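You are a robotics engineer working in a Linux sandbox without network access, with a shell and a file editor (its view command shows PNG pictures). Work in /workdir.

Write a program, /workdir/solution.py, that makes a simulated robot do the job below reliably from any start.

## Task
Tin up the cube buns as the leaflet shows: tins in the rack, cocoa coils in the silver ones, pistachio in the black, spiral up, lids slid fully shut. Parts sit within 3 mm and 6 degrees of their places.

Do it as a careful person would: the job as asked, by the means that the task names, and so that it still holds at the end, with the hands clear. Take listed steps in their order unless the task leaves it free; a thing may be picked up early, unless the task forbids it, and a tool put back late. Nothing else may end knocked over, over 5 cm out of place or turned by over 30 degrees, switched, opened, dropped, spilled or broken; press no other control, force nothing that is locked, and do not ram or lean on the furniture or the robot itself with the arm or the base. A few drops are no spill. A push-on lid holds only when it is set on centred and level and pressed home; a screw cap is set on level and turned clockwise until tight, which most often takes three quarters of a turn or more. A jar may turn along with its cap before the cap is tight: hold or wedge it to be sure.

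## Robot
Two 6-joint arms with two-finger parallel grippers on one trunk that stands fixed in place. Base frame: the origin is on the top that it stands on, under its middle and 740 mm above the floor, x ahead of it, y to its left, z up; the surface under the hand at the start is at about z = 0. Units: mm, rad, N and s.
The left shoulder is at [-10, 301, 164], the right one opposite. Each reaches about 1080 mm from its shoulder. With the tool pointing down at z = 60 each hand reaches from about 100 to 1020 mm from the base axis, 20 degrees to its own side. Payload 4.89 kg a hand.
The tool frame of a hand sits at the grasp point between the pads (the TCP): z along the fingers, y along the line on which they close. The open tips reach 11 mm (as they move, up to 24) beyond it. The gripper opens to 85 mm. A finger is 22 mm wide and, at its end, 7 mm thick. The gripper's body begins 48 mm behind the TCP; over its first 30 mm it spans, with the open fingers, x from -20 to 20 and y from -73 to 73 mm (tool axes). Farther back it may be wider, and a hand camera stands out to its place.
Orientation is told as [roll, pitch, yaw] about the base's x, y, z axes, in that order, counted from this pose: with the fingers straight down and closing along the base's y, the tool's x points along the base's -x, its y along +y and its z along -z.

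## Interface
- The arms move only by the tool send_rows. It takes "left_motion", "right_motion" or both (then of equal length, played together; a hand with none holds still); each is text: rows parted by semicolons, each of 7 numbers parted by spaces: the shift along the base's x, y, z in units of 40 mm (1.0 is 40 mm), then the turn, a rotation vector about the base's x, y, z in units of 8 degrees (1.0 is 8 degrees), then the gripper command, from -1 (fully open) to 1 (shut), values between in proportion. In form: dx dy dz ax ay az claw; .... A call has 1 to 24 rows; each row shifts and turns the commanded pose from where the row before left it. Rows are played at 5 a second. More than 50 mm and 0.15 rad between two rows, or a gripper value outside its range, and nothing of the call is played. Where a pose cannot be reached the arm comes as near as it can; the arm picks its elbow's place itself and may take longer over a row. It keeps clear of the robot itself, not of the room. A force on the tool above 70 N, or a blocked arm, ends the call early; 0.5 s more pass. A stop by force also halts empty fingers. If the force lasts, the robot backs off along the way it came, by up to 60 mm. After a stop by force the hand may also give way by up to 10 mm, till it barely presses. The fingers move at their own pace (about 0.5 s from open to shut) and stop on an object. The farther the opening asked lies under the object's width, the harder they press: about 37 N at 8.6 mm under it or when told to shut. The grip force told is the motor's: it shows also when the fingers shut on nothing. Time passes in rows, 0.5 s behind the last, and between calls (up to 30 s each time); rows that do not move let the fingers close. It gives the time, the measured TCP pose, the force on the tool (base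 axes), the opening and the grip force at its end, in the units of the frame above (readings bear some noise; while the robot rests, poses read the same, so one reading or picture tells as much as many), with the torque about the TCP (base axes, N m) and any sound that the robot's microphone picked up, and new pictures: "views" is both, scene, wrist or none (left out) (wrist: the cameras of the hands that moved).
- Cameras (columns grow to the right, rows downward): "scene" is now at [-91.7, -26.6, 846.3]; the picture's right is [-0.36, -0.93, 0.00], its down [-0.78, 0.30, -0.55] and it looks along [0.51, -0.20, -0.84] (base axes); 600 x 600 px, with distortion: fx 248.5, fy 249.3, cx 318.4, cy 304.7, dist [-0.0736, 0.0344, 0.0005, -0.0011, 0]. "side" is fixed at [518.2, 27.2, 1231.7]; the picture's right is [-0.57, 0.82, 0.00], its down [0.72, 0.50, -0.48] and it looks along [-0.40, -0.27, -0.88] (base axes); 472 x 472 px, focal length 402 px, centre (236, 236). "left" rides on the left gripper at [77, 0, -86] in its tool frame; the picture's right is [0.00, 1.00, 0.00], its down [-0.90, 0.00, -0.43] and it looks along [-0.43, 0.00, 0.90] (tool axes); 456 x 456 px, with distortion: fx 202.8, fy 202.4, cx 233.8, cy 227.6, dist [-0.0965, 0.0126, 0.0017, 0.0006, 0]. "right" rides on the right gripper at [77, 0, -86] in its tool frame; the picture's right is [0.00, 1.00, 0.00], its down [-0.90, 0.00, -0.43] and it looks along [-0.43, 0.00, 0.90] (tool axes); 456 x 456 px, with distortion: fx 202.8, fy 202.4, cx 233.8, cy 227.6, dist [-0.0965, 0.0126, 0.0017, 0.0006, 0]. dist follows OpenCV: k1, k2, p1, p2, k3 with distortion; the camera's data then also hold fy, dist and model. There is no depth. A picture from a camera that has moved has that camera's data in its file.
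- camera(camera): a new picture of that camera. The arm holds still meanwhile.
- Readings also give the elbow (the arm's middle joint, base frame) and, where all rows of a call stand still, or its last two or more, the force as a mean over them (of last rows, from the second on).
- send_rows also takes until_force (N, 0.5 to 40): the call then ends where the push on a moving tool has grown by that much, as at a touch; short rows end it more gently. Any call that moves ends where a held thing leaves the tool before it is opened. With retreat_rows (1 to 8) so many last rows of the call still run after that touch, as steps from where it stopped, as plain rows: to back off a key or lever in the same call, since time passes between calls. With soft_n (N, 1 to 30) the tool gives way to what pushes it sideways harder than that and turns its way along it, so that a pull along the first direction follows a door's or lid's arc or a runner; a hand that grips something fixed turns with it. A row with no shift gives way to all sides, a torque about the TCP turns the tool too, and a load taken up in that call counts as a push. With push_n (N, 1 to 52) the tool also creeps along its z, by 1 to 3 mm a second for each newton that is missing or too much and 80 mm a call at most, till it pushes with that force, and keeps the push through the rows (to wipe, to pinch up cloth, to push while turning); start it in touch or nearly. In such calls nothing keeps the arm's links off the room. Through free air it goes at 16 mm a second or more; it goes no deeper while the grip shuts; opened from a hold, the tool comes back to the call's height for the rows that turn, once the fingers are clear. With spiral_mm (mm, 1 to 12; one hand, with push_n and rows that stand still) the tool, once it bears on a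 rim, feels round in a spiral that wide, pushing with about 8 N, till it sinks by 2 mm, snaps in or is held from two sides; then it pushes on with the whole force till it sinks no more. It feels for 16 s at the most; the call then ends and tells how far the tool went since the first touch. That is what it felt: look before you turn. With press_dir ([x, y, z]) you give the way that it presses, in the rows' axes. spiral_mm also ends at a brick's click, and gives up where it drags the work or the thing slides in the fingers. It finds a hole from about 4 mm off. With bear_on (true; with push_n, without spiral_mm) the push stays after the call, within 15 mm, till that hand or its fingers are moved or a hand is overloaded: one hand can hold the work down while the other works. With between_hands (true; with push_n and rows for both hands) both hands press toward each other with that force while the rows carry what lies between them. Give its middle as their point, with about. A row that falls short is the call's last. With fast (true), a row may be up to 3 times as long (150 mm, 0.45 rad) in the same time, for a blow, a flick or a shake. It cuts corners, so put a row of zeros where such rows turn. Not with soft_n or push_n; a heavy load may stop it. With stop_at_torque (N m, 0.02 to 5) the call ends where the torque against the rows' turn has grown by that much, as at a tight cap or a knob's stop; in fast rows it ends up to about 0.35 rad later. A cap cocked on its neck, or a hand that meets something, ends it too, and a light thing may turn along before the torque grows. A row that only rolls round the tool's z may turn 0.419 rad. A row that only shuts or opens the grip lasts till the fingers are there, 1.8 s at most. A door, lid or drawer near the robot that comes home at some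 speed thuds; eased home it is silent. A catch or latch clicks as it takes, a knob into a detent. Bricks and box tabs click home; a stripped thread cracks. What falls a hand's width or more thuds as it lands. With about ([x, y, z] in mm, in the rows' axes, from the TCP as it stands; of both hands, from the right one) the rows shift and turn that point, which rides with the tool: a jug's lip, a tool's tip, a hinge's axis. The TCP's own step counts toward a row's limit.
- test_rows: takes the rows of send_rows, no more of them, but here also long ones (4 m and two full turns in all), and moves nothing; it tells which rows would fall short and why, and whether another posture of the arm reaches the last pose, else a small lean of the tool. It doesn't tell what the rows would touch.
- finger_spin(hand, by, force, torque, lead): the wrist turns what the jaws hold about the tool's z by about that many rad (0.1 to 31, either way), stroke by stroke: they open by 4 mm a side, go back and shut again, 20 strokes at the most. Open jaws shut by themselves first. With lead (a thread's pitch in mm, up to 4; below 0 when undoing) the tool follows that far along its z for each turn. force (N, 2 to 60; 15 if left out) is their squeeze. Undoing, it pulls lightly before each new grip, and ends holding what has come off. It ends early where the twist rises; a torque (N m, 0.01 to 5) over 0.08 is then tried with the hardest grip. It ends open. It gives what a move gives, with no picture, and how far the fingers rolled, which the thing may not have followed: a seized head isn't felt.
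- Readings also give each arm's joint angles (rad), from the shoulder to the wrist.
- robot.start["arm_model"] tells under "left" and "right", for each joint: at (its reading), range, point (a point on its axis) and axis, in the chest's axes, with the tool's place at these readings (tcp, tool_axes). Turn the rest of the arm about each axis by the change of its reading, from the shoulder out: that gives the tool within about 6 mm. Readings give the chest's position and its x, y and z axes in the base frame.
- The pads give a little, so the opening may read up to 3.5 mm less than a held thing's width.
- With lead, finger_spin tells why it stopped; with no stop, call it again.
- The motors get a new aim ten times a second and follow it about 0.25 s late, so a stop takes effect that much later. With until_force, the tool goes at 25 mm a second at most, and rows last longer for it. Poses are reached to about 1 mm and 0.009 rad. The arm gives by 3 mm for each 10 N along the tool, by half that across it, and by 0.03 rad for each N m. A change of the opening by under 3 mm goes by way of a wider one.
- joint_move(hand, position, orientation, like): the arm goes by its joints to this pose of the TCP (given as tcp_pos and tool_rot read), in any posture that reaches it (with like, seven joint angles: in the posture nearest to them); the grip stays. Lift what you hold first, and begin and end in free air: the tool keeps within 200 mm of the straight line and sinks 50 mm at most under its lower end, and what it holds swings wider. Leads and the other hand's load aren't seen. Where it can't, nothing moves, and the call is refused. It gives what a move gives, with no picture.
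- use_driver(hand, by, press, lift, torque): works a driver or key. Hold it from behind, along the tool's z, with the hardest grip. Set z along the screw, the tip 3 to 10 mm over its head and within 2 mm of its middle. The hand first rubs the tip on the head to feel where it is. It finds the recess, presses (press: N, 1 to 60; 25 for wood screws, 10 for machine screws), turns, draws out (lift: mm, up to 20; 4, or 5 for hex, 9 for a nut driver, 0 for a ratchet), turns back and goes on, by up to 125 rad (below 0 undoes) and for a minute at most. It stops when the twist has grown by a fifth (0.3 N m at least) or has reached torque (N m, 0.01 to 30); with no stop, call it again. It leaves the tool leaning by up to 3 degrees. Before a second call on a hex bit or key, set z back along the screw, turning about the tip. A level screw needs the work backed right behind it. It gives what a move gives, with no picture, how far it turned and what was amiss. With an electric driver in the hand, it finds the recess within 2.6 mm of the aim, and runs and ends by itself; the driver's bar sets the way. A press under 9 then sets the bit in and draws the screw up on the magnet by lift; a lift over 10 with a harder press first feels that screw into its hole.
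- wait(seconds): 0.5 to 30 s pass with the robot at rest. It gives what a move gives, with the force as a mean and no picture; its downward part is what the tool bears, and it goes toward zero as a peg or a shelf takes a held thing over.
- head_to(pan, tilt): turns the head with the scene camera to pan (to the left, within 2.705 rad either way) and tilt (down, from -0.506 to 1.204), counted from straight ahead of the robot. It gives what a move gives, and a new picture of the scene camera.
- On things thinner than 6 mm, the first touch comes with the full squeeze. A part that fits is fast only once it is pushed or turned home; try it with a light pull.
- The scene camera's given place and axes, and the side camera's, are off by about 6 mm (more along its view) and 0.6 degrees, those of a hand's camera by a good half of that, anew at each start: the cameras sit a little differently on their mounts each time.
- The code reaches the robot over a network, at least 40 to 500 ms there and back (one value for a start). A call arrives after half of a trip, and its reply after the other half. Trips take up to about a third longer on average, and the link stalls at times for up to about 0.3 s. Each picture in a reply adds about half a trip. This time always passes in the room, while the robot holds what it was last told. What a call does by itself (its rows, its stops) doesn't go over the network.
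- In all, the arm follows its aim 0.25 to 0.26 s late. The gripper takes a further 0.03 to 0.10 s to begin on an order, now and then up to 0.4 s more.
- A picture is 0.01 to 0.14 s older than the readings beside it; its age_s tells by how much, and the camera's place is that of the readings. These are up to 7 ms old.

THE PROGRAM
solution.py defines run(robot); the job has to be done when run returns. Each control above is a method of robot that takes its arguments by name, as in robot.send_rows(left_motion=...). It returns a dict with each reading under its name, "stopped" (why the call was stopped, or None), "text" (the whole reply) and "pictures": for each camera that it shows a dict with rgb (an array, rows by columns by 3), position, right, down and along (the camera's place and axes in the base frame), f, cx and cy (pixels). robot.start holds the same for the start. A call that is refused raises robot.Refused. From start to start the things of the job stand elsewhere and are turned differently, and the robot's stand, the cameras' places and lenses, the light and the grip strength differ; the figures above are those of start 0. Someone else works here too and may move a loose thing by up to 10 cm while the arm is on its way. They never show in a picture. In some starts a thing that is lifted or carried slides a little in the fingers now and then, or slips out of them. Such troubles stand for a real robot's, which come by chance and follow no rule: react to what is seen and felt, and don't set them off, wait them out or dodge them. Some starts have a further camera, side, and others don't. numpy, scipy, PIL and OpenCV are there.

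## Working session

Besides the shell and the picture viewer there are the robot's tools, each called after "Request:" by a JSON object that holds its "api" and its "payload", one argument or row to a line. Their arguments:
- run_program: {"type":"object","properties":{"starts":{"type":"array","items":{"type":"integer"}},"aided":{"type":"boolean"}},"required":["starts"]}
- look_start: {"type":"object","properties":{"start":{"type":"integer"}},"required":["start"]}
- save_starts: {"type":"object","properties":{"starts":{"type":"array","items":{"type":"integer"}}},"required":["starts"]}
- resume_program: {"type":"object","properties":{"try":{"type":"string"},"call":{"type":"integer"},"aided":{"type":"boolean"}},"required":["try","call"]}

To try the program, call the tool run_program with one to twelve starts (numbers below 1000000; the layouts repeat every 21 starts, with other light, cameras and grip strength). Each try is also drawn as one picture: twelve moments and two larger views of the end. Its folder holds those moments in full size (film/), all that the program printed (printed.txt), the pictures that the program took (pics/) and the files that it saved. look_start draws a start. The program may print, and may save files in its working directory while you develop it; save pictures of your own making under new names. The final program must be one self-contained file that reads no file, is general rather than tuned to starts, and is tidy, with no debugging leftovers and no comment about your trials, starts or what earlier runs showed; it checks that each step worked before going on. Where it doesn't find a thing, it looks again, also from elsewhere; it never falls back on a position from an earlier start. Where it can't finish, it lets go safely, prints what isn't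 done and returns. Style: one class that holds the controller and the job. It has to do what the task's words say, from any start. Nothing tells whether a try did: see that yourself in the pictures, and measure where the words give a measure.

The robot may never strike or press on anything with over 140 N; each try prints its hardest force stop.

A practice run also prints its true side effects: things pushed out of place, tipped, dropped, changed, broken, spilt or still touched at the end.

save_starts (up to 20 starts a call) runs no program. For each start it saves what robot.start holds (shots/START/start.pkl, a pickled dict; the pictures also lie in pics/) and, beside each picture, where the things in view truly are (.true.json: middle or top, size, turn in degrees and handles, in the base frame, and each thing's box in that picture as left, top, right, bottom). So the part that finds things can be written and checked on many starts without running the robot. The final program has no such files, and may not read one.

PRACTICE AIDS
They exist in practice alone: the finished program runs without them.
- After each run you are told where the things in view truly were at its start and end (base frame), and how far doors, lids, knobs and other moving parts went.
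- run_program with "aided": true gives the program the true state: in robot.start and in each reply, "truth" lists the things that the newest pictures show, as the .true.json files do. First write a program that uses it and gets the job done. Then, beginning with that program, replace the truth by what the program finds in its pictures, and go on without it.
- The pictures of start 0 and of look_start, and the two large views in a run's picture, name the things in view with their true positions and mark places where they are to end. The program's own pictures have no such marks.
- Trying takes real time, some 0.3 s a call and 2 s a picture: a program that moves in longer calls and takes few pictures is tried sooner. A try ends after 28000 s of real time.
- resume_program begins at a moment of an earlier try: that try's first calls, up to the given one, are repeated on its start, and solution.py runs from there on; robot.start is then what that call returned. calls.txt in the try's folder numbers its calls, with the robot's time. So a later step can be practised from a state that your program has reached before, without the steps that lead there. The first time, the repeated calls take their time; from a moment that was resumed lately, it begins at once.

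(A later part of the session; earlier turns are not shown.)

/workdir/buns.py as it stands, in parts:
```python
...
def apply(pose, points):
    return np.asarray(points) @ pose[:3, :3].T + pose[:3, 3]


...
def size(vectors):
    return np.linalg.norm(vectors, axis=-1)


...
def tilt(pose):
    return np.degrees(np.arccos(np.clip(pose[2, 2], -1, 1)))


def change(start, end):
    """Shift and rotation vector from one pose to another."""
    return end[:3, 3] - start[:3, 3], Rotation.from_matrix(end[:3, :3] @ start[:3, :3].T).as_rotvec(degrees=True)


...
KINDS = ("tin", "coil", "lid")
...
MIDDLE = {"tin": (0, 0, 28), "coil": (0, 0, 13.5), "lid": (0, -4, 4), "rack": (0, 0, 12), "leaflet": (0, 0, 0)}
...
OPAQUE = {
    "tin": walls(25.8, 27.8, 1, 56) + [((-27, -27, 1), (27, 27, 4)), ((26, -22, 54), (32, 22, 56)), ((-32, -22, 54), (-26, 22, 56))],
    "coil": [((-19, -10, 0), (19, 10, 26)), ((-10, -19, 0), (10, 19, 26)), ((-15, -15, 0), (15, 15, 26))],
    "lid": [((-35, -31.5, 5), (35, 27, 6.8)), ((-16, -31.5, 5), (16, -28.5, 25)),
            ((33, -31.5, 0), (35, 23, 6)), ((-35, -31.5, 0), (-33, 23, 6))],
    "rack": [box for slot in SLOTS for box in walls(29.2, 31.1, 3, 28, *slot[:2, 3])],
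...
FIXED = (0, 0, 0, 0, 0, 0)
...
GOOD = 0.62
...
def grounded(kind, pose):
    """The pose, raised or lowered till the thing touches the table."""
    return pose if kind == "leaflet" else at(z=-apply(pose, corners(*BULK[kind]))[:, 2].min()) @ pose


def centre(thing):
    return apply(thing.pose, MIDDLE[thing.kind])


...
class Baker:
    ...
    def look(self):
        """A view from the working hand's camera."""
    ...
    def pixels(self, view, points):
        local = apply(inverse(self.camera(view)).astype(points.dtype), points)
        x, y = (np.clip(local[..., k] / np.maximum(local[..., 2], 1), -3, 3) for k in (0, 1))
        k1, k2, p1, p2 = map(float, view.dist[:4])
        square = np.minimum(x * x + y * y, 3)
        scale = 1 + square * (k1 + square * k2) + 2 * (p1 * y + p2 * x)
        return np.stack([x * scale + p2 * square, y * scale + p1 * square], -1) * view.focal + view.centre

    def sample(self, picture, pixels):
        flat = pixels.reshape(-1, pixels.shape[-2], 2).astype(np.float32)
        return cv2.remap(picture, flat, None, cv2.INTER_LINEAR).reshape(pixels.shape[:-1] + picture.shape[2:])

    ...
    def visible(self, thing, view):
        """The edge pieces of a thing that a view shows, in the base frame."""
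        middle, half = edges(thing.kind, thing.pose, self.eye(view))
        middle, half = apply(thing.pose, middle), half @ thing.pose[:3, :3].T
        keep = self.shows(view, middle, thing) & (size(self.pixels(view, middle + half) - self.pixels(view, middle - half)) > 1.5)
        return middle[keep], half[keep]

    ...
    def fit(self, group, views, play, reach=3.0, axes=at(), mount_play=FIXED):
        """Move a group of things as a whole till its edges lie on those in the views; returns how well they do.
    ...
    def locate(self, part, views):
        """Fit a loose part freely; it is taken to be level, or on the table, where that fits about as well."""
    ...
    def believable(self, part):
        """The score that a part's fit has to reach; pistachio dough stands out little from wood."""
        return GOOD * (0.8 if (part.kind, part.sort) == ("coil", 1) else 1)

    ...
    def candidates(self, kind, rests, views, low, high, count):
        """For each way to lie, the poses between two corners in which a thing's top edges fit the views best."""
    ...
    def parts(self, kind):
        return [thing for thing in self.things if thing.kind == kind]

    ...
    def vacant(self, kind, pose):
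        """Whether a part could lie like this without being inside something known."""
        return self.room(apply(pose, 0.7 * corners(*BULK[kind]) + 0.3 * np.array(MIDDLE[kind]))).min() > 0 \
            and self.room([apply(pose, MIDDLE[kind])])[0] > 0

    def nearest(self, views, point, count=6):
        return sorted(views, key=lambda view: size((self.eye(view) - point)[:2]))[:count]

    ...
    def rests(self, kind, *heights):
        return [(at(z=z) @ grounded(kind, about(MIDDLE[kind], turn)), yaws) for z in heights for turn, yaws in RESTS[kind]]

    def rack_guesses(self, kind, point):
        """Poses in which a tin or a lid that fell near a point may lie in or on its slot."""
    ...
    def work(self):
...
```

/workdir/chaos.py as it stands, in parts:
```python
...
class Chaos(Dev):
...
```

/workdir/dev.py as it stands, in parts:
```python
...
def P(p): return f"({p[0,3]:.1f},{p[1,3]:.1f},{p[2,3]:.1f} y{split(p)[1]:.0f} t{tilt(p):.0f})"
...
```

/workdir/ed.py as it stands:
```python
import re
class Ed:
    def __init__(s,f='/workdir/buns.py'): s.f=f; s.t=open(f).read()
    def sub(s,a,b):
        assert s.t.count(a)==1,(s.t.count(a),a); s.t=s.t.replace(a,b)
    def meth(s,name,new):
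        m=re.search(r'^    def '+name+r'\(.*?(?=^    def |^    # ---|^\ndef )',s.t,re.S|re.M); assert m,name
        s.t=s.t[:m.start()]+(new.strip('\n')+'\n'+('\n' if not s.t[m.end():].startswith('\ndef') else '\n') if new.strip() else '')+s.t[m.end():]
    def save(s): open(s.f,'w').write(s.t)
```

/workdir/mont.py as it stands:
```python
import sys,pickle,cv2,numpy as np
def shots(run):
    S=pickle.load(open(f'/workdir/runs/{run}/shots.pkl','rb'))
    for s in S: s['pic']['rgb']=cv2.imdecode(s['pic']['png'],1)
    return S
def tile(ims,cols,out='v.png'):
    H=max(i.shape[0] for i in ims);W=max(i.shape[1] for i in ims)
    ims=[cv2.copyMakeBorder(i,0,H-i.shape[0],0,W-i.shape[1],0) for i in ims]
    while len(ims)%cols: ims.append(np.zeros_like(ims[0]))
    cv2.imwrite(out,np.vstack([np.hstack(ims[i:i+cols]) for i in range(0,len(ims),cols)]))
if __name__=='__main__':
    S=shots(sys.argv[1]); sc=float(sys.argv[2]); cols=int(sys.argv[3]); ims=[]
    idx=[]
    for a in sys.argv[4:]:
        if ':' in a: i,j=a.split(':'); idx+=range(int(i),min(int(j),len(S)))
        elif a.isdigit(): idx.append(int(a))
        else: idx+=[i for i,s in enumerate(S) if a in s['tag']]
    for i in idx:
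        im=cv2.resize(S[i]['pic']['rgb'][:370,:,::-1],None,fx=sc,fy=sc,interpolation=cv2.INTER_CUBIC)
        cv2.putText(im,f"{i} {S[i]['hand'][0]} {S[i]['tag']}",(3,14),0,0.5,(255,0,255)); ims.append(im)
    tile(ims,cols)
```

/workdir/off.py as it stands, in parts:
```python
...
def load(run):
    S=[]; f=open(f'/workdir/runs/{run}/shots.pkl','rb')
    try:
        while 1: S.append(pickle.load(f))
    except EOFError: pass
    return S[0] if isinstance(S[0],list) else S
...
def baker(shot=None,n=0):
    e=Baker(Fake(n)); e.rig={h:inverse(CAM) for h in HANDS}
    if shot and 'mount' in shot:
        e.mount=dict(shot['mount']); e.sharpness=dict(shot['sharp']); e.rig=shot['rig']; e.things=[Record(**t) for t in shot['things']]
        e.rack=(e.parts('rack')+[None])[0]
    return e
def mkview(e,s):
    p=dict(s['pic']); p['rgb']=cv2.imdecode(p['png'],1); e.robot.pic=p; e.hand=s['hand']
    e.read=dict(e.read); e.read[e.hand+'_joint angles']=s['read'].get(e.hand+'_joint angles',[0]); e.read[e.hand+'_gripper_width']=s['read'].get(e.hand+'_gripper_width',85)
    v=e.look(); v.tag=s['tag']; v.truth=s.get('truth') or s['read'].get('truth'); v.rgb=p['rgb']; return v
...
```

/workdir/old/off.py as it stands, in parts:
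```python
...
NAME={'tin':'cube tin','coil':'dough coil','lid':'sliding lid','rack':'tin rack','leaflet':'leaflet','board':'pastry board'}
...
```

```bash
cd /workdir; cat mkseek.py t30.py; grep -h "discover" runs/02[013]_*/log.txt | grep -v " t[0-9]) \| t1[0-9]) " | grep "t[0-9]*) s" | sed 's/  */ /g' | cut -c1-130
```

```text
from off import *
import re
D=[]
for run in sorted(sum([glob.glob(f'runs/{a}_*') for a in sys.argv[1:]],[])):
    S=load(run[5:]); L=open(run+'/log.txt').read()
    for m in re.finditer(r'#(\d+) SEEK (\w+) \[(.*?)\]',L):
        n=int(m.group(1)); g=[]
        while n<len(S) and S[n]['tag']=='seek' and len(g)<4: g.append(S[n]); n+=1
        if g: D.append((run[5:],int(m.group(1)),m.group(2),np.array(m.group(3).split(),float),g))
pickle.dump(D,open('seeks.pkl','wb')); print(len(D))
from off import *
D=pickle.load(open('seeks.pkl','rb')); kinds=sys.argv[1].split(','); OFF={'tin':28,'coil':13.7,'lid':12.7}
for run,n,kind,pt,g in D:
    if kind not in kinds or (run=='021_start9' and n>170): continue
    e=baker(g[-1]); V=[]
    for s in g:
        v=mkview(e,s)
        if all(size(change(v.tool,o.tool)[0])>10 for o in V): V.append(v)
    T=[t for s in g for t in s['truth'] if NAME[kind] in t['name'] and all(size(centre(p)-t['centre'])>12 for p in e.parts(kind)) and (abs(t['centre'][:2]-pt[:2])<220).all()]
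    R=[]
    for pose in e.candidates(kind,e.rests(kind,2),V,pt[:2]-220,pt[:2]+220,9-len(e.parts(kind)))+e.rack_guesses(kind,pt):
        p=Record(kind=kind,pose=pose,slot=None,sort=None); q=e.locate(p,V); N=sum(len(e.visible(p,v)[0]) for v in V)
        near=[t for t in T if size(apply(p.pose,(0,0,OFF[kind]))-t['centre'])<12]
        ok=0 if not near else 2 if abs(near[0]['tilt']-tilt(p.pose))<12 else 1
        R.append((ok,q,(q-.5)*N,tilt(p.pose)))
    f=lambda k:'%.2f/%3.0f/t%-3.0f'%max([r[1:] for r in R if r[0]==k],key=lambda r:r[1]) if any(r[0]==k for r in R) else '-'.ljust(13)
    print(run[9:],n,len(V),kind,'true t',T[0]['tilt'] if T else '-','\tright',f(2),'turned',f(1),'false',f(0))
742 #128 discover lid ['(371.5,-450.4,14.2 y168 t168) sNone q0.74 l0.0 ERR[ 42.3 159.2 -11.2] tilt0'] cpu 11.2
236 #44 discover tin ['(197.4,440.3,22.7 y84 t99) s1 q0.91 l0.0 ERR[-60.9 9.7 -9.6] tilt0'] cpu 4.3
378 #67 discover tin ['(196.1,553.4,34.2 y2 t88) s1 q0.63 l-0.6 ERR[-37.9 372.7 4. ] tilt0'] cpu 4.6
442 #80 discover tin ['(353.4,101.1,35.6 y126 t90) s1 q0.74 l-1.3 ERR[-0.7 -1. -0.5] tilt90'] cpu 8.0
461 #84 discover tin ['(321.7,149.5,36.0 y-55 t90) s1 q0.75 l-0.6 ERR[-0.3 1.5 0.2] tilt90'] cpu 5.8
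504 #90 discover tin ['(131.0,154.4,57.8 y110 t179) s1 q0.99 l0.0 ERR[-0.6 0.2 1.8] tilt180'] cpu 5.4
550 #96 discover tin ['(105.2,153.7,29.0 y3 t86) s1 q1.02 l-1.2 ERR[0. 0.3 1.1] tilt86'] cpu 3.7
626 #108 discover tin ['(378.0,315.1,58.0 y-73 t180) s1 q0.98 l0.0 ERR[ 0. -0.1 2. ] tilt180'] cpu 4.2
669 #114 discover tin ['(413.2,338.1,28.7 y63 t86) s1 q0.89 l-1.4 ERR[ 0.1 -0.1 0.9] tilt86'] cpu 3.2
737 #126 discover tin ['(362.8,385.9,29.2 y-163 t90) s1 q1.06 l0.0 ERR[-0.2 -1.3 1.2] tilt90'] cpu 4.6
161 #34 discover tin ['(192.0,61.0,56.7 y137 t179) s0 q0.78 l0.0 ERR[-0.3 -0.6 0.8] tilt180'] cpu 4.8
352 #67 discover tin ['(376.3,335.0,21.1 y-2 t87) s0 q0.71 l0.4 ERR[ 74.3 196. -7.3] tilt86'] cpu 4.5
385 #75 discover tin ['(346.9,115.0,28.8 y124 t86) s0 q0.79 l0.2 ERR[ 0.6 -1.3 1. ] tilt86'] cpu 4.6
418 #81 discover tin ['(515.1,296.4,57.1 y-83 t176) s0 q0.74 l0.0 ERR[1.3 3.2 1.2] tilt180'] cpu 4.8
459 #87 discover tin ['(236.0,135.4,30.0 y-113 t86) s0 q0.71 l-0.6 ERR[-0.8 0.6 2.1] tilt86'] cpu 4.8
553 #104 discover coil ['(333.9,-294.3,27.8 y34 t178) s1 q0.76 l0.2 ERR[0.8 0.1 0.1] tilt180'] cpu 1.4
790 #143 discover coil ['(412.7,80.2,22.3 y50 t89) s1 q0.73 l0.1 ERR[0.2 0.4 1.5] tilt90'] cpu 2.2
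893 #162 discover lid ['(400.6,-353.4,22.3 y115 t170) sNone q0.81 l0.0 ERR[1.8 1.6 0.7] tilt172'] cpu 4.5
1029 #187 discover lid ['(375.8,-85.2,15.4 y12 t171) sNone q0.65 l0.0 ERR[133.6 -45.7 -28.2] tilt43'] cpu 16.1
1130 #198 discover lid ['(305.2,-411.9,33.2 y-119 t90) sNone q0.77 l0.4 ERR[0. 0.3 1.2] tilt90'] cpu 3.8
1249 #218 discover lid ['(405.9,352.9,20.2 y-22 t173) sNone q0.63 l0.0 ERR[105.2 374.8 -59.4] tilt0'] cpu 6.3
1271 #224 discover lid ['(405.1,354.7,35.3 y-24 t174) sNone q0.72 l0.0 ERR[102.4 376.7 -44.3] tilt0'] cpu 8.3
1314 #230 discover lid ['(403.2,393.0,25.3 y-115 t164) sNone q0.65 l0.0 ERR[104.6 413.2 -53.9] tilt0'] cpu 4.0
1482 #261 discover lid ['(304.3,-411.5,34.0 y-119 t90) sNone q0.83 l-0.5 '] cpu 7.8
1520 #268 discover lid ['(82.7,-765.5,24.1 y-179 t99) sNone q0.65 l0.1 ERR[-211.5 -347. -9.8] tilt90'] cpu 7.2
1584 #279 discover lid ['(304.7,-411.6,33.2 y-118 t90) sNone q0.76 l-0.1 '] cpu 5.5
1689 #297 discover lid ['(304.4,-411.4,34.2 y-119 t90) sNone q0.81 l-0.5 '] cpu 7.9
1727 #304 discover lid ['(401.8,387.7,30.4 y11 t170) sNone q0.64 l0.0 ERR[101.3 410.4 -49.1] tilt0'] cpu 7.1
205 #44 discover tin ['(32.4,252.4,29.9 y-5 t90) s1 q0.82 l-0.8 ERR[-1.6 0.2 2. ] tilt180'] cpu 5.2
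235 #50 discover tin ['(412.7,147.5,34.8 y-174 t91) s0 q0.71 l-0.0 ERR[104.7 1.6 3.4] tilt0'] cpu 4.8
274 #56 discover tin ['(122.3,-155.5,57.2 y-137 t179) s1 q0.95 l0.0 ERR[ 0.8 1. -0.8] tilt86'] cpu 5.1
298 #62 discover tin ['(201.0,144.0,36.6 y90 t90) s0 q0.63 l-0.8 ERR[-51. -1.6 5.4] tilt0'] cpu 5.0
338 #68 discover tin ['(254.3,329.3,56.6 y-124 t178) s1 q0.83 l0.0 ERR[ 0.3 -0.9 0.6] tilt180'] cpu 4.9
377 #74 discover tin ['(226.2,316.2,28.5 y116 t90) s1 q1.06 l-1.9 ERR[-0.6 -0.5 0.7] tilt90'] cpu 4.7
412 #80 discover tin ['(464.9,366.0,31.6 y-135 t91) s1 q0.78 l-1.3 ERR[ 0.5 -1.1 1.3] tilt86'] cpu 5.0
433 #86 discover tin ['(424.3,369.3,28.7 y-49 t85) s1 q0.93 l-1.1 ERR[-0.3 -0.6 1.3] tilt86'] cpu 4.8
478 #92 discover tin ['(440.8,351.7,28.6 y-55 t85) s1 q1.05 l-1.4 ERR[-0. -0. 1.2] tilt86'] cpu 4.7
551 #109 discover tin ['(168.5,-82.2,29.3 y-1 t89) s0 q0.64 l0.2 ERR[-84.5 36. -1. ] tilt0'] cpu 3.5
607 #122 discover tin ['(-73.5,451.0,35.5 y20 t90) s0 q0.91 l-0.6 ERR[-381.2 62.6 5.4] tilt86'] cpu 6.9
622 #126 discover tin ['(192.3,-34.8,32.7 y2 t89) s0 q0.63 l-0.0 ERR[-60.7 82.8 2. ] tilt0'] cpu 4.8
638 #132 discover tin ['(192.7,56.5,37.1 y1 t94) s0 q0.68 l-0.5 ERR[-58.4 -1.2 4.1] tilt0'] cpu 13.0
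712 #145 discover tin ['(-73.1,451.1,36.3 y20 t90) s0 q0.89 l-0.6 ERR[-380.8 62.7 6.3] tilt86'] cpu 7.9
728 #149 discover tin ['(363.4,-119.5,24.6 y-89 t85) s0 q0.63 l-2.0 ERR[54.5 -1.1 -4.2] tilt0'] cpu 21.2
769 #155 discover tin ['(192.1,62.9,33.5 y90 t93) s0 q0.95 l-0.7 ERR[-58.9 4.8 1.2] tilt0'] cpu 6.2
788 #161 discover tin ['(359.5,54.7,33.5 y-90 t88) s0 q0.62 l-1.9 ERR[52.5 -3. 3.4] tilt0'] cpu 6.3
817 #167 discover tin ['(196.7,-118.9,32.4 y89 t90) s0 q0.74 l0.0 ERR[-56.3 -0.8 1.5] tilt0'] cpu 5.9
1339 #263 discover lid ['(390.6,-42.0,17.0 y159 t175) sNone q0.68 l0.0 ERR[ 19.7 137.8 -8.7] tilt0'] cpu 5.2
1429 #278 discover lid ['(203.2,-253.8,21.8 y-175 t172) sNone q1.02 l0.0 ERR[ 0.5 -0.6 1.3] tilt172'] cpu 4.4
1704 #319 discover lid ['(390.6,-41.3,16.2 y149 t175) sNone q0.68 l0.0 ERR[110.6 -97.6 -63.5] tilt0'] cpu 7.6
1764 #325 discover lid ['(412.7,-146.0,34.8 y163 t90) sNone q0.83 l0.1 ERR[ 0.4 -0.9 2.7] tilt90'] cpu 4.0
1856 #342 discover lid ['(401.6,-40.6,11.0 y-34 t174) sNone q0.64 l0.0 ERR[119.2 -9.9 -68.6] tilt0'] cpu 3.9
183 #37 discover tin ['(247.8,-84.8,82.8 y3 t81) s1 q0.65 l-0.5 ERR[-102.5 -195.8 -74.7] tilt0'] cpu 22.7
329 #57 discover tin ['(58.1,244.9,35.3 y-11 t90) s1 q0.70 l-1.5 ERR[-54.4 1.9 7.4] tilt0'] cpu 9.9
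706 #170 discover tin ['(-39.8,303.7,34.1 y-81 t93) s1 q0.68 l-0.1 ERR[-175.2 38.1 4.6] tilt0'] cpu 4.8
716 #123 discover coil ['(659.1,-279.8,21.9 y2 t91) s1 q0.73 l-0.2 ERR[-0.4 0.5 0.8] tilt90'] cpu 2.8
```

```bash
cd /workdir; python mkseek.py 020 021 023; cat > t35.py <<'EOF'
from off import *
D=pickle.load(open('seeks.pkl','rb')); OFF={'tin':28,'coil':13.7,'lid':12.7}; out=[]; last=None
part=int(sys.argv[1])
for run,n,kind,pt,g in D[part::2]:
    if (run=='021_start9' and n>170) or (run=='023_start72' and n>80): continue
    e=baker(g[-1]); V=[]
    if run!=last: S=load(run); F=[mkview(e,s) for s in S[:28] if s['tag']=='survey']; last=run
    for s in g:
        v=mkview(e,s)
        if all(size(change(v.tool,o.tool)[0])>10 for o in V): V.append(v)
    for v in V:
        v.claimed=np.zeros(v.clear.shape,np.uint8)
        for t in e.things:
            if t.kind in OPAQUE:
                m,h=e.visible(t,v)
                if len(m): cv2.polylines(v.claimed,list(e.pixels(v,np.stack([m-h,m+h],1)).round().astype(np.int32)),False,1,4)
    T=[t for s in g for t in s['truth'] if NAME[kind] in t['name'] and all(size(centre(p)-t['centre'])>12 for p in e.parts(kind))]
    for pose in e.candidates(kind,e.rests(kind,2),V,pt[:2]-220,pt[:2]+220,9-len(e.parts(kind)))+e.rack_guesses(kind,pt):
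        p=Record(kind=kind,pose=pose,slot=None,sort=None); q=e.locate(p,V)
        if q<0.55: continue
        N=0;C=0
        for v in V:
            m,h=e.visible(p,v); N+=len(m)
            if len(m): C+=e.sample(v.claimed,e.pixels(v,np.stack([m-h,m,m+h],1))).min(1).sum()
        near=[t for t in T if size(apply(p.pose,(0,0,OFF[kind]))-t['centre'])<12]
        ok=0 if not near else 2 if abs(near[0]['tilt']-tilt(p.pose))<12 else 1
        th=e.things; e.things=[]; q0=e.fit([p],e.nearest(F,centre(p)),FIXED,1); e.things=th
        out.append((run,n,kind,ok,q,N/len(V),C/max(N,1),q0,tilt(p.pose),centre(p),e.vacant(kind,p.pose),len(V)))
pickle.dump(out,open(f'hyp{part}.pkl','wb'))
EOF
(python t35.py 0 & python t35.py 1; wait); cat > t36.py <<'EOF'
import pickle,numpy as np
np.set_printoptions(suppress=True,precision=0)
H=pickle.load(open('hyp0.pkl','rb'))+pickle.load(open('hyp1.pkl','rb'))
for kind in ('tin','lid','coil'):
  for ok in (2,0):
    print(kind,'TRUE' if ok else 'FALSE'); seen=[]
    for h in sorted(H,key=lambda h:-h[4]):
        if h[2]==kind and h[3]==ok and (ok==0 and h[4]>0.62 or ok and (h[8]>20 or h[6]>0.1 or h[4]<0.72)) and not any(s[:2]==h[:2] and np.linalg.norm(s[9]-h[9])<20 for s in seen):
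            seen.append(h); print('  ',h[0][2:].replace('_start','/'),h[1],'q%.2f n%2.0f cl%.2f old%.2f t%3.0f'%h[4:9],h[9],'' if h[10] else 'INSIDE')
EOF
python t36.py
```

```text
177
tin TRUE
   1/9 70 q1.02 n41 cl0.00 old0.14 t 90 [251. 328.  29.] 
   1/9 52 q0.98 n45 cl0.00 old0.02 t 90 [ 120. -158.   30.] 
   1/1 92 q0.97 n54 cl0.00 old0.41 t 86 [133. 155.  31.] 
   1/9 88 q0.96 n64 cl0.00 old0.19 t 87 [457. 328.  32.] 
   1/1 104 q0.96 n40 cl0.00 old0.12 t180 [378. 315.  30.] 
   1/9 82 q0.94 n62 cl0.00 old0.19 t 85 [443. 348.  31.] 
   1/1 122 q0.93 n41 cl0.00 old0.07 t 90 [355. 413.  29.] 
   1/1 86 q0.91 n48 cl0.00 old0.34 t179 [130. 154.  30.] 
   1/9 64 q0.89 n44 cl0.00 old0.18 t178 [254. 328.  29.] 
   1/1 110 q0.89 n50 cl0.00 old0.39 t 86 [426. 363.  30.] 
   1/9 40 q0.88 n38 cl0.00 old0.07 t179 [ 61. 250.  29.] 
   3/73 100 q0.85 n61 cl0.32 old0.28 t  0 [137.  53.  31.] INSIDE
   1/9 76 q0.84 n44 cl0.00 old0.14 t 90 [443. 347.  30.] 
   1/1 80 q0.82 n42 cl0.07 old0.05 t 90 [337. 125.  36.] 
   1/9 82 q0.80 n58 cl0.00 old0.15 t 92 [334. 396.  29.] 
   1/6 30 q0.73 n44 cl0.00 old0.12 t179 [193.  61.  29.] 
   1/6 71 q0.72 n64 cl0.00 old0.03 t 85 [330. 138.  31.] 
   1/9 169 q0.70 n73 cl0.00 old0.18 t 86 [336. 397.  31.] 
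   1/6 83 q0.66 n58 cl0.00 old0.40 t 86 [225. 110.  30.] 
   1/9 64 q0.66 n71 cl0.00 old0.17 t 86 [335. 399.  30.] 
   1/9 70 q0.65 n71 cl0.00 old0.17 t 86 [336. 399.  30.] 
   1/9 76 q0.65 n68 cl0.00 old0.17 t 87 [335. 398.  32.] 
   1/6 77 q0.62 n45 cl0.00 old0.05 t179 [515. 295.  28.] 
   1/6 63 q0.62 n49 cl0.00 old0.02 t 95 [329. 140.  32.] 
tin FALSE
   1/6 42 q0.78 n48 cl0.00 old0.26 t 84 [386. -77.  36.] 
   1/9 169 q0.74 n55 cl0.00 old0.10 t 98 [383. 200.  25.] 
   1/9 151 q0.73 n24 cl0.54 old0.16 t 93 [220.  63.  31.] 
   1/9 76 q0.71 n67 cl0.00 old0.18 t 95 [382. 199.  43.] 
   1/9 82 q0.66 n22 cl0.00 old0.27 t  0 [409. 535.  28.] 
   1/6 42 q0.66 n30 cl0.01 old0.12 t 84 [ 410. -150.   30.] 
   1/9 88 q0.65 n54 cl0.00 old0.21 t 93 [413. 293.  33.] 
   0/13 40 q0.64 n24 cl0.54 old0.11 t 85 [176. -55.  23.] 
   1/9 169 q0.62 n66 cl0.00 old0.19 t 82 [383. 258.  36.] 
   1/6 63 q0.62 n47 cl0.00 old0.36 t 86 [404. 335.  26.] 
lid TRUE
   0/8 102 q0.85 n64 cl0.35 old0.21 t  0 [ 205. -243.   64.] 
   1/6 194 q0.72 n33 cl0.00 old0.07 t 90 [ 302. -410.   31.] 
   1/6 158 q0.71 n48 cl0.00 old0.06 t168 [ 397. -356.   18.] 
lid FALSE
   3/71 84 q0.99 n40 cl0.00 old0.65 t175 [ 472. -660.    9.] 
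   3/63 88 q0.97 n36 cl0.00 old0.55 t175 [ 202. -641.    9.] 
   0/8 145 q0.90 n11 cl0.50 old0.22 t  9 [ 230. -417.   44.] INSIDE
   3/69 74 q0.90 n29 cl0.00 old0.56 t173 [ 444. -307.   14.] 
   1/1 172 q0.87 n29 cl0.00 old0.06 t176 [ 235. -338.    5.] 
   3/67 91 q0.84 n35 cl0.00 old0.44 t179 [ 387. -524.    4.] 
   3/65 95 q0.84 n12 cl0.00 old0.29 t163 [ 193. -436.   10.] 
   3/69 74 q0.83 n38 cl0.00 old0.29 t179 [ 403. -458.    8.] 
   3/71 90 q0.82 n41 cl0.00 old0.06 t177 [343. -96.   9.] 
   3/64 97 q0.82 n30 cl0.00 old0.49 t179 [ 138. -233.    6.] 
   3/64 78 q0.81 n33 cl0.00 old0.57 t178 [123. -62.   3.] 
   3/66 92 q0.79 n36 cl0.00 old0.79 t177 [110. -52.   8.] 
   0/8 124 q0.77 n26 cl0.00 old0.32 t168 [ 372. -447.   11.] 
   3/73 157 q0.77 n34 cl0.00 old0.15 t175 [253.  50.   6.] 
   3/71 84 q0.76 n 8 cl0.00 old0.07 t176 [ 390. -460.   22.] 
   3/68 90 q0.74 n37 cl0.00 old0.05 t175 [  28. -241.    9.] 
   3/64 97 q0.73 n30 cl0.00 old0.28 t168 [ 375. -135.    5.] 
   0/8 153 q0.72 n 7 cl0.57 old0.23 t  4 [ 235. -418.   61.] INSIDE
   0/8 124 q0.71 n18 cl0.51 old0.26 t  0 [ 224. -408.   58.] INSIDE
   0/8 149 q0.71 n12 cl0.56 old0.22 t  6 [ 230. -418.   48.] INSIDE
   0/8 135 q0.71 n42 cl0.00 old0.62 t171 [ 351. -715.    5.] 
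   3/64 78 q0.69 n21 cl0.00 old0.04 t177 [ 439. -222.    5.] 
   3/63 88 q0.68 n32 cl0.00 old0.35 t168 [ 119. -889.   11.] 
   0/8 149 q0.67 n12 cl0.52 old0.20 t  0 [ 233. -418.   73.] 
   3/67 102 q0.66 n18 cl0.00 old0.36 t173 [ 376. -149.   13.] 
   3/65 95 q0.66 n10 cl0.00 old0.30 t166 [ 399. -271.   18.] 
   1/6 183 q0.65 n27 cl0.01 old0.46 t171 [378. -89.  11.] 
   1/6 226 q0.64 n44 cl0.00 old0.34 t164 [408. 392.  23.] 
   0/8 153 q0.64 n32 cl0.00 old0.29 t163 [ 385. -217.   16.] 
   0/8 153 q0.64 n30 cl0.00 old0.35 t166 [ 368. -448.   22.] 
   3/71 90 q0.64 n32 cl0.00 old0.58 t169 [ 385. -218.   15.] 
   3/63 88 q0.64 n30 cl0.00 old0.35 t167 [ 170. -891.   13.] 
   0/23 87 q0.62 n22 cl0.00 old0.43 t165 [ 402. -268.   13.] 
coil TRUE
   1/6 100 q0.74 n24 cl0.00 old0.03 t179 [ 334. -294.   14.] 
   1/6 139 q0.73 n26 cl0.00 old0.18 t 89 [423.  72.  22.] 
   1/6 145 q0.70 n28 cl0.00 old0.21 t  0 [426.  65.  14.] 
coil FALSE
   0/16 66 q0.89 n19 cl0.68 old0.50 t 85 [234.  -8.  11.] INSIDE
   0/16 66 q0.87 n22 cl0.65 old0.32 t 85 [232.  73.  11.] INSIDE
   0/16 66 q0.70 n21 cl0.76 old0.31 t 84 [ 236. -101.   12.] INSIDE
   0/16 66 q0.66 n24 cl0.60 old0.21 t 84 [231. 109.  18.] INSIDE
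```

```bash
cd /workdir; grep -c "def borrowed" buns.py; cat > p1.py <<'EOF'
from ed import Ed
e=Ed()
e.sub('''            if part.score > self.believable(part) and (kind != "coil" or 0.12 < green - red and blue < green or -0.6 < green - red < -0.22):
                found.append(part)
''','''            coloured = kind != "coil" or 0.12 < green - red and blue < green or -0.6 < green - red < -0.22
            if part.score > self.believable(part) and coloured and not self.illusory(part, near):
                found.append(part)
''')
e.sub('''    def discover(self, kind''','''    def illusory(self, part, views):
        """Whether a part fits the views only by chance: sunk in the table, refuted before, or made of the edges of other things."""
        if grounded(part.kind, part.pose)[2, 3] > part.pose[2, 3] + 6:
            return True
        if tilt(part.pose) > 30 and any(size(centre(part) - point) < 20 for point in self.illusions):
            return True
        borrowed = []
        for view in views:
            mask = np.zeros_like(view.clear)
            for thing in [thing for thing in self.things if thing.kind in OPAQUE] + [part]:
                middle, half = self.visible(thing, view)
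                lines = self.pixels(view, np.stack([middle - half, middle, middle + half], 1))
                if thing is not part:
                    cv2.polylines(mask, list(lines.round().astype(np.int32)), False, 1, 4)
                elif len(lines):
                    borrowed += list(self.sample(mask, lines).min(1))
        return np.mean(borrowed or [1]) > 0.45

    def discover(self, kind''')
e.sub('''        self.spoiled = []
''','''        self.spoiled = []
        self.illusions = []
''')
e.sub('''            self.spoiled.append((plan.hand, plan.pick))
            return False
''','''            self.spoiled.append((plan.hand, plan.pick))
            if tilt(before) > 30 and (tilt(part.pose) < 30 or self.fit([part], [self.look()], FIXED, 1) < 0.6 * GOOD):
                self.illusions.append(apply(before, MIDDLE[part.kind]))
            return False
''')
e.sub('''            if tilt(before) > 30 and (tilt(part.pose) < 30 or self.fit([part], [self.look()], FIXED, 1) < 0.6 * GOOD):
                self.illusions.append(apply(before, MIDDLE[part.kind]))
''','''            self.illusions.append(apply(before, MIDDLE[part.kind]))
''')
e.sub('''        if tilt(part.pose) > 30 and any(size(centre(part) - point) < 20 for point in self.illusions):
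''','''        if tilt(part.pose) > 30 and sum(size(centre(part) - point) < 20 for point in self.illusions) > 1:
''')
e.sub("refuted before","refuted twice")
e.save()
EOF
python p1.py; python -c "import buns"; cat > t37.py <<'EOF'
from off import *
for run in ('023_start63','023_start71','023_start73','023_start69'):
    S=load(run); e=baker(S[28]); F=[mkview(e,s) for s in S[:28] if s['tag']=='survey']
    want=[t for t in e.things if t.kind in KINDS]; e.things=[t for t in e.things if t.kind not in KINDS]; t0=time.time()
    for k in KINDS: e.discover(k,F,(-60,-850),(680,850),e.rests(k,2*(k=='coil'))[:1])
    print(run,[sum(any(size(centre(p)-centre(w))<4 for p in e.parts(k)) for w in want if w.kind==k) for k in KINDS],round(time.time()-t0))
EOF
python t37.py
```

```text
0
023_start63 [4, 4, 4] 11
023_start71 [3, 4, 4] 11
023_start73 [4, 4, 4] 12
023_start69 [4, 4, 4] 10
```

```bash
cd /workdir; cat > t37.py <<'EOF'
from off import *
for run in ('023_start71',):
    S=load(run); e=baker(S[28]); F=[mkview(e,s) for s in S[:28] if s['tag']=='survey']
    want=[t for t in e.things if t.kind in KINDS]; e.things=[t for t in e.things if t.kind not in KINDS]; t0=time.time()
    il=e.illusory
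    def f(p,v): r=il(p,v); print(P(p.pose),round(p.score,2),r); return r
    e.illusory=f
    for k in KINDS[:1]: e.discover(k,F,(-60,-850),(680,850),e.rests(k,2*(k=='coil'))[:1])
    print([P(w.pose) for w in want if w.kind=='tin'],[P(w.pose) for w in e.parts('tin')])
EOF
python t37.py; head -1 runs/023_start71/log.txt
```

```text
(119.9,47.1,0.0 y134 t0) 1.03 False
(200.8,-90.4,0.0 y59 t0) 0.95 False
(91.5,-228.5,0.0 y9 t0) 0.96 False
(462.3,10.3,0.0 y61 t0) 0.88 False
['(119.9,47.1,0.0 y134 t0)', '(91.5,-228.5,0.0 y9 t0)', '(200.8,-90.4,0.0 y59 t0)', '(230.7,-240.9,3.0 y-85 t0)'] ['(119.9,47.1,0.0 y134 t0)', '(91.5,-228.5,0.0 y9 t0)', '(200.8,-90.4,0.0 y59 t0)', '(462.3,10.3,0.0 y61 t0)']
102 #23   discover tin ['(119.9,47.1,0.0 y134 t0) s1 q1.03 l-1.1 ', '(91.5,-228.5,0.0 y9 t0) s0 q0.96 l-0.1 ', '(200.8,-90.4,0.0 y59 t0) s1 q0.95 l-1.7 ', '(462.3,10.3,0.0 y61 t0) s0 q0.88 l-0.7 '] cpu 5.2
```

```bash
cd /workdir; cat > solution.py <<'EOF'
import sys; sys.path.insert(0,'/workdir')
from chaos import Chaos
def run(robot):
    Chaos.MODE=['near','near','path']; Chaos.PROB=0.7; Chaos.PER=3
    Chaos(robot).work()
EOF
```

```text
(no output)
```

Request:
{"api": "run_program", "payload": {
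  "starts": [85,88,91,95],
  "aided": true
}}

```text
start 85: the program ran to its end; ended at 1640 s after 1190 calls; force stops 0; side effects: none; picture: runs/024_start85/film.png
truly, at the start (base frame, mm): tin rack middle [252.0, 50.0, 15.0], turned -90.0 degrees; cube tin middle [131.0, 154.0, 28.0], turned 92.0 degrees; cocoa dough coil middle [375.0, -58.0, 22.0], turned 90.0 degrees; sliding lid middle [128.0, -60.0, 13.0], turned 123.0 degrees; cube tin middle [286.0, 429.0, 28.0], turned 168.0 degrees; pistachio dough coil middle [461.0, -14.0, 14.0], turned 81.0 degrees; sliding lid middle [272.0, -328.0, 13.0], turned -64.0 degrees; cube tin middle [394.0, 263.0, 28.0], turned 161.0 degrees; cocoa dough coil middle [431.0, 119.0, 18.0], turned -77.0 degrees; sliding lid middle [141.0, -235.0, 13.0], turned 45.0 degrees; cube tin middle [425.0, 360.0, 28.0], turned -31.0 degrees; pistachio dough coil middle [394.0, 10.0, 22.0], turned 7.0 degrees; sliding lid middle [473.0, -284.0, 13.0], turned -113.0 degrees; pastry board middle [375.0, -23.0, 4.0], turned -90.0 degrees; leaflet middle [614.0, 49.0, 133.0], turned -93.0 degrees
truly, at the end (base frame, mm): tin rack middle [252.0, 51.0, 15.0], turned -90.0 degrees; cube tin middle [262.0, 182.0, 31.0], turned 90.0 degrees; cocoa dough coil middle [260.0, 183.0, 21.0], turned 119.0 degrees; sliding lid middle [128.0, -60.0, 13.0], turned 123.0 degrees; cube tin middle [262.0, -81.0, 31.0], turned -90.0 degrees; pistachio dough coil middle [410.0, 488.0, 21.0], turned 1.0 degrees; sliding lid middle [272.0, -328.0, 13.0], turned -64.0 degrees; cube tin middle [261.0, 3.0, 41.0], turned -90.0 degrees; cocoa dough coil middle [408.0, -890.0, 21.0], turned 109.0 degrees; sliding lid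 middle [141.0, -235.0, 13.0], turned 45.0 degrees; cube tin middle [261.0, 95.0, 31.0], turned 89.0 degrees; pistachio dough coil middle [262.0, -81.0, 21.0], turned -20.0 degrees; sliding lid middle [473.0, -284.0, 13.0], turned -113.0 degrees; drying board middle [406.0, 565.0, 10.0], turned -90.0 degrees; docker frame middle [408.0, 575.0, 24.0], turned 179.0 degrees; docker handle middle [264.0, 576.0, 12.0], turned -87.0 degrees
Trouble with a tin: the held thing left the tool
Trouble with a tin: the held thing left the tool
Trouble with a tin: the held thing left the tool
Trouble with a coil: the held thing left the tool
Trouble with a tin: the tin does not go into its pocket
Trouble with a coil: the held thing left the tool
Trouble with a coil: the held thing left the tool
Trouble with a coil: the held thing left the tool
Trouble with a coil: stopped in row 2 (left hand): the force on the tool changed by as much as was asked; the commanded pose now lies on the row's line, as far along as the tool got
Trouble with a coil: stopped in row 2 (left hand): the force on the tool changed by as much as was asked; the commanded pose now lies on the row's line, as far along as the tool got
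Not in place: tin 3, coil 2, coil 3, lid 1, lid 2, lid 3, lid 4

start 88: the program ran to its end; ended at 2139 s after 1265 calls; force stops 0; side effects: none; picture: runs/024_start88/film.png
truly, at the start (base frame, mm): tin rack middle [252.0, -50.0, 15.0], turned -90.0 degrees; cube tin middle [261.0, 196.0, 28.0], turned -82.0 degrees; cocoa dough coil middle [349.0, -166.0, 22.0], turned -68.0 degrees; sliding lid middle [70.0, -152.0, 13.0], turned 158.0 degrees; cube tin middle [170.0, 313.0, 28.0], turned -105.0 degrees; pistachio dough coil middle [426.0, 65.0, 22.0], turned -15.0 degrees; sliding lid middle [235.0, -362.0, 13.0], turned -45.0 degrees; cube tin middle [306.0, 324.0, 28.0], turned 3.0 degrees; cocoa dough coil middle [167.0, 222.0, 14.0], turned -76.0 degrees; sliding lid middle [386.0, -530.0, 13.0], turned 5.0 degrees; cube tin middle [427.0, 231.0, 28.0], turned -78.0 degrees; pistachio dough coil middle [116.0, -22.0, 14.0], turned -113.0 degrees; sliding lid middle [386.0, -270.0, 13.0], turned 161.0 degrees; leaflet middle [620.0, -140.0, 133.0], turned -89.0 degrees; pastry board middle [389.0, -37.0, 4.0], turned -94.0 degrees
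truly, at the end (base frame, mm): tin rack middle [213.0, -396.0, 15.0], turned -84.0 degrees; cube tin middle [209.0, -262.0, 31.0], turned -84.0 degrees; cocoa dough coil middle [209.0, -263.0, 21.0], turned -66.0 degrees; sliding lid middle [70.0, -152.0, 13.0], turned 158.0 degrees; cube tin middle [235.0, -525.0, 31.0], turned 96.0 degrees; pistachio dough coil middle [260.0, -534.0, 73.0], turned -103.0 degrees; sliding lid middle [238.0, -598.0, 13.0], turned 6.0 degrees; cube tin middle [226.0, -438.0, 31.0], turned -84.0 degrees; cocoa dough coil middle [223.0, -435.0, 28.0], turned 87.0 degrees; sliding lid middle [386.0, -530.0, 13.0], turned 5.0 degrees; cube tin middle [219.0, -351.0, 42.0], turned -84.0 degrees; pistachio dough coil middle [236.0, -486.0, 71.0], turned -75.0 degrees; sliding lid middle [210.0, -263.0, 67.0], turned -84.0 degrees; docker frame middle [406.0, 472.0, 24.0], turned -180.0 degrees; drying board middle [406.0, 465.0, 10.0], turned -90.0 degrees; docker handle middle [264.0, 476.0, 12.0], turned -87.0 degrees
Trouble with a tin: the held thing left the tool
Trouble with a tin: the held thing left the tool
Trouble with a tin: the held thing left the tool
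Trouble with a tin: the rack has moved
Trouble with a tin: the rack has moved
Trouble with a tin: the rack has moved
Trouble with a tin: the rack has moved
Trouble with a tin: the tin does not go into its pocket
Trouble with a tin: the part has slipped
Trouble with a coil: the held thing left the tool
Trouble with a coil: the held thing left the tool
Trouble: the tin can't be looked into
Trouble with a coil: the held thing left the tool
Trouble: the tin can't be looked into
Trouble: the tin can't be looked into
Trouble: the tin can't be looked into
Trouble: the tin can't be looked into
Not in place: tin 2, coil 2, coil 3, coil 4, lid 2, lid 3, lid 4

start 91: the program ran to its end; ended at 1953 s after 1472 calls; force stops 0; side effects: none; picture: runs/024_start91/film.png
truly, at the start (base frame, mm): tin rack middle [252.0, 50.0, 15.0], turned -90.0 degrees; cube tin middle [92.0, 287.0, 28.0], turned 50.0 degrees; cocoa dough coil middle [438.0, -148.0, 14.0], turned -147.0 degrees; sliding lid middle [129.0, -200.0, 13.0], turned 140.0 degrees; cube tin middle [361.0, 410.0, 28.0], turned -42.0 degrees; pistachio dough coil middle [444.0, 106.0, 14.0], turned -28.0 degrees; sliding lid middle [172.0, -335.0, 13.0], turned -160.0 degrees; cube tin middle [190.0, 396.0, 28.0], turned -30.0 degrees; cocoa dough coil middle [344.0, -51.0, 22.0], turned 37.0 degrees; sliding lid middle [468.0, -392.0, 13.0], turned -122.0 degrees; cube tin middle [448.0, 282.0, 28.0], turned 176.0 degrees; pistachio dough coil middle [143.0, -83.0, 14.0], turned -130.0 degrees; sliding lid middle [289.0, -232.0, 13.0], turned 131.0 degrees; leaflet middle [610.0, 63.0, 133.0], turned -86.0 degrees; pastry board middle [376.0, 50.0, 4.0], turned -90.0 degrees
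truly, at the end (base frame, mm): tin rack middle [252.0, 50.0, 15.0], turned -90.0 degrees; cube tin middle [262.0, 5.0, 31.0], turned 90.0 degrees; cocoa dough coil middle [264.0, 187.0, 22.0], turned -85.0 degrees; sliding lid middle [159.0, -13.0, 13.0], turned 99.0 degrees; cube tin middle [262.0, -83.0, 31.0], turned -90.0 degrees; pistachio dough coil middle [262.0, -82.0, 21.0], turned 172.0 degrees; sliding lid middle [263.0, -83.0, 67.0], turned -90.0 degrees; cube tin middle [262.0, 180.0, 33.0], turned -90.0 degrees; cocoa dough coil middle [262.0, 5.0, 21.0], turned -29.0 degrees; sliding lid middle [137.0, -79.0, 5.0], turned -66.0 degrees; cube tin middle [262.0, 94.0, 31.0], turned -90.0 degrees; pistachio dough coil middle [161.0, 385.0, 21.0], turned 105.0 degrees; sliding lid middle [263.0, 5.0, 67.0], turned -90.0 degrees; pastry board middle [376.0, 50.0, 4.0], turned -90.0 degrees; leaflet middle [610.0, 63.0, 133.0], turned -86.0 degrees
Trouble with a coil: the held thing left the tool
Trouble with a tin: the held thing left the tool
Trouble with a coil: the held thing left the tool
Trouble with a coil: the held thing left the tool
Trouble with a lid: the held thing left the tool
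Trouble with a lid: the held thing left the tool
Trouble with a lid: the held thing left the tool
Not in place: tin 1, coil 1, coil 2, lid 1, lid 2

start 95: the program ran to its end; ended at 1943 s after 1215 calls; force stops 0; side effects: none; picture: runs/024_start95/film.png
truly, at the start (base frame, mm): tin rack middle [255.0, 50.0, 15.0], turned -89.0 degrees; cube tin middle [72.0, 287.0, 28.0], turned -112.0 degrees; cocoa dough coil middle [349.0, -304.0, 14.0], turned 97.0 degrees; sliding lid middle [186.0, -359.0, 13.0], turned 125.0 degrees; cube tin middle [184.0, 477.0, 28.0], turned 125.0 degrees; pistachio dough coil middle [422.0, 106.0, 22.0], turned -42.0 degrees; cube tin middle [330.0, 332.0, 28.0], turned -27.0 degrees; cocoa dough coil middle [108.0, 38.0, 14.0], turned 104.0 degrees; sliding lid middle [59.0, -204.0, 13.0], turned 22.0 degrees; cube tin middle [139.0, 165.0, 28.0], turned -26.0 degrees; pistachio dough coil middle [438.0, -150.0, 14.0], turned 74.0 degrees; sliding lid middle [254.0, -210.0, 13.0], turned -101.0 degrees; leaflet middle [610.0, 6.0, 133.0], turned -86.0 degrees; pastry board middle [398.0, 62.0, 4.0], turned -96.0 degrees
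truly, at the end (base frame, mm): tin rack middle [255.0, 51.0, 15.0], turned -89.0 degrees; cube tin middle [263.0, 182.0, 31.0], turned -89.0 degrees; cocoa dough coil middle [298.0, 301.0, 21.0], turned 90.0 degrees; sliding lid middle [264.0, 182.0, 67.0], turned -89.0 degrees; cube tin middle [264.0, 95.0, 31.0], turned 91.0 degrees; pistachio dough coil middle [264.0, 96.0, 21.0], turned -23.0 degrees; sliding lid middle [267.0, -83.0, 67.0], turned -89.0 degrees; cube tin middle [405.0, 436.0, 28.0], turned -16.0 degrees; cocoa dough coil middle [264.0, 182.0, 21.0], turned -154.0 degrees; sliding lid middle [265.0, 95.0, 67.0], turned -89.0 degrees; cube tin middle [266.0, -82.0, 31.0], turned -89.0 degrees; pistachio dough coil middle [266.0, -83.0, 21.0], turned 75.0 degrees; sliding lid middle [257.0, -150.0, 26.0], turned -89.0 degrees; pastry board middle [398.0, 62.0, 4.0], turned -96.0 degrees; docker handle middle [264.0, 576.0, 12.0], turned -87.0 degrees; drying board middle [406.0, 565.0, 10.0], turned -90.0 degrees
Trouble with a tin: stopped in row 2 (right hand): the force on the tool changed by as much as was asked; the commanded pose now lies on the row's line, as far along as the tool got
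Trouble with a tin: the held thing left the tool
Trouble with a tin: the held thing left the tool
Trouble with a tin: the held thing left the tool
Trouble with a coil: the held thing left the tool
Trouble with a coil: the held thing left the tool
Trouble with a coil: the held thing left the tool
Trouble with a lid: the held thing left the tool
Trouble with a lid: the held thing left the tool
Trouble with a lid: the held thing left the tool
Not in place: tin 3, coil 3, lid 3
```

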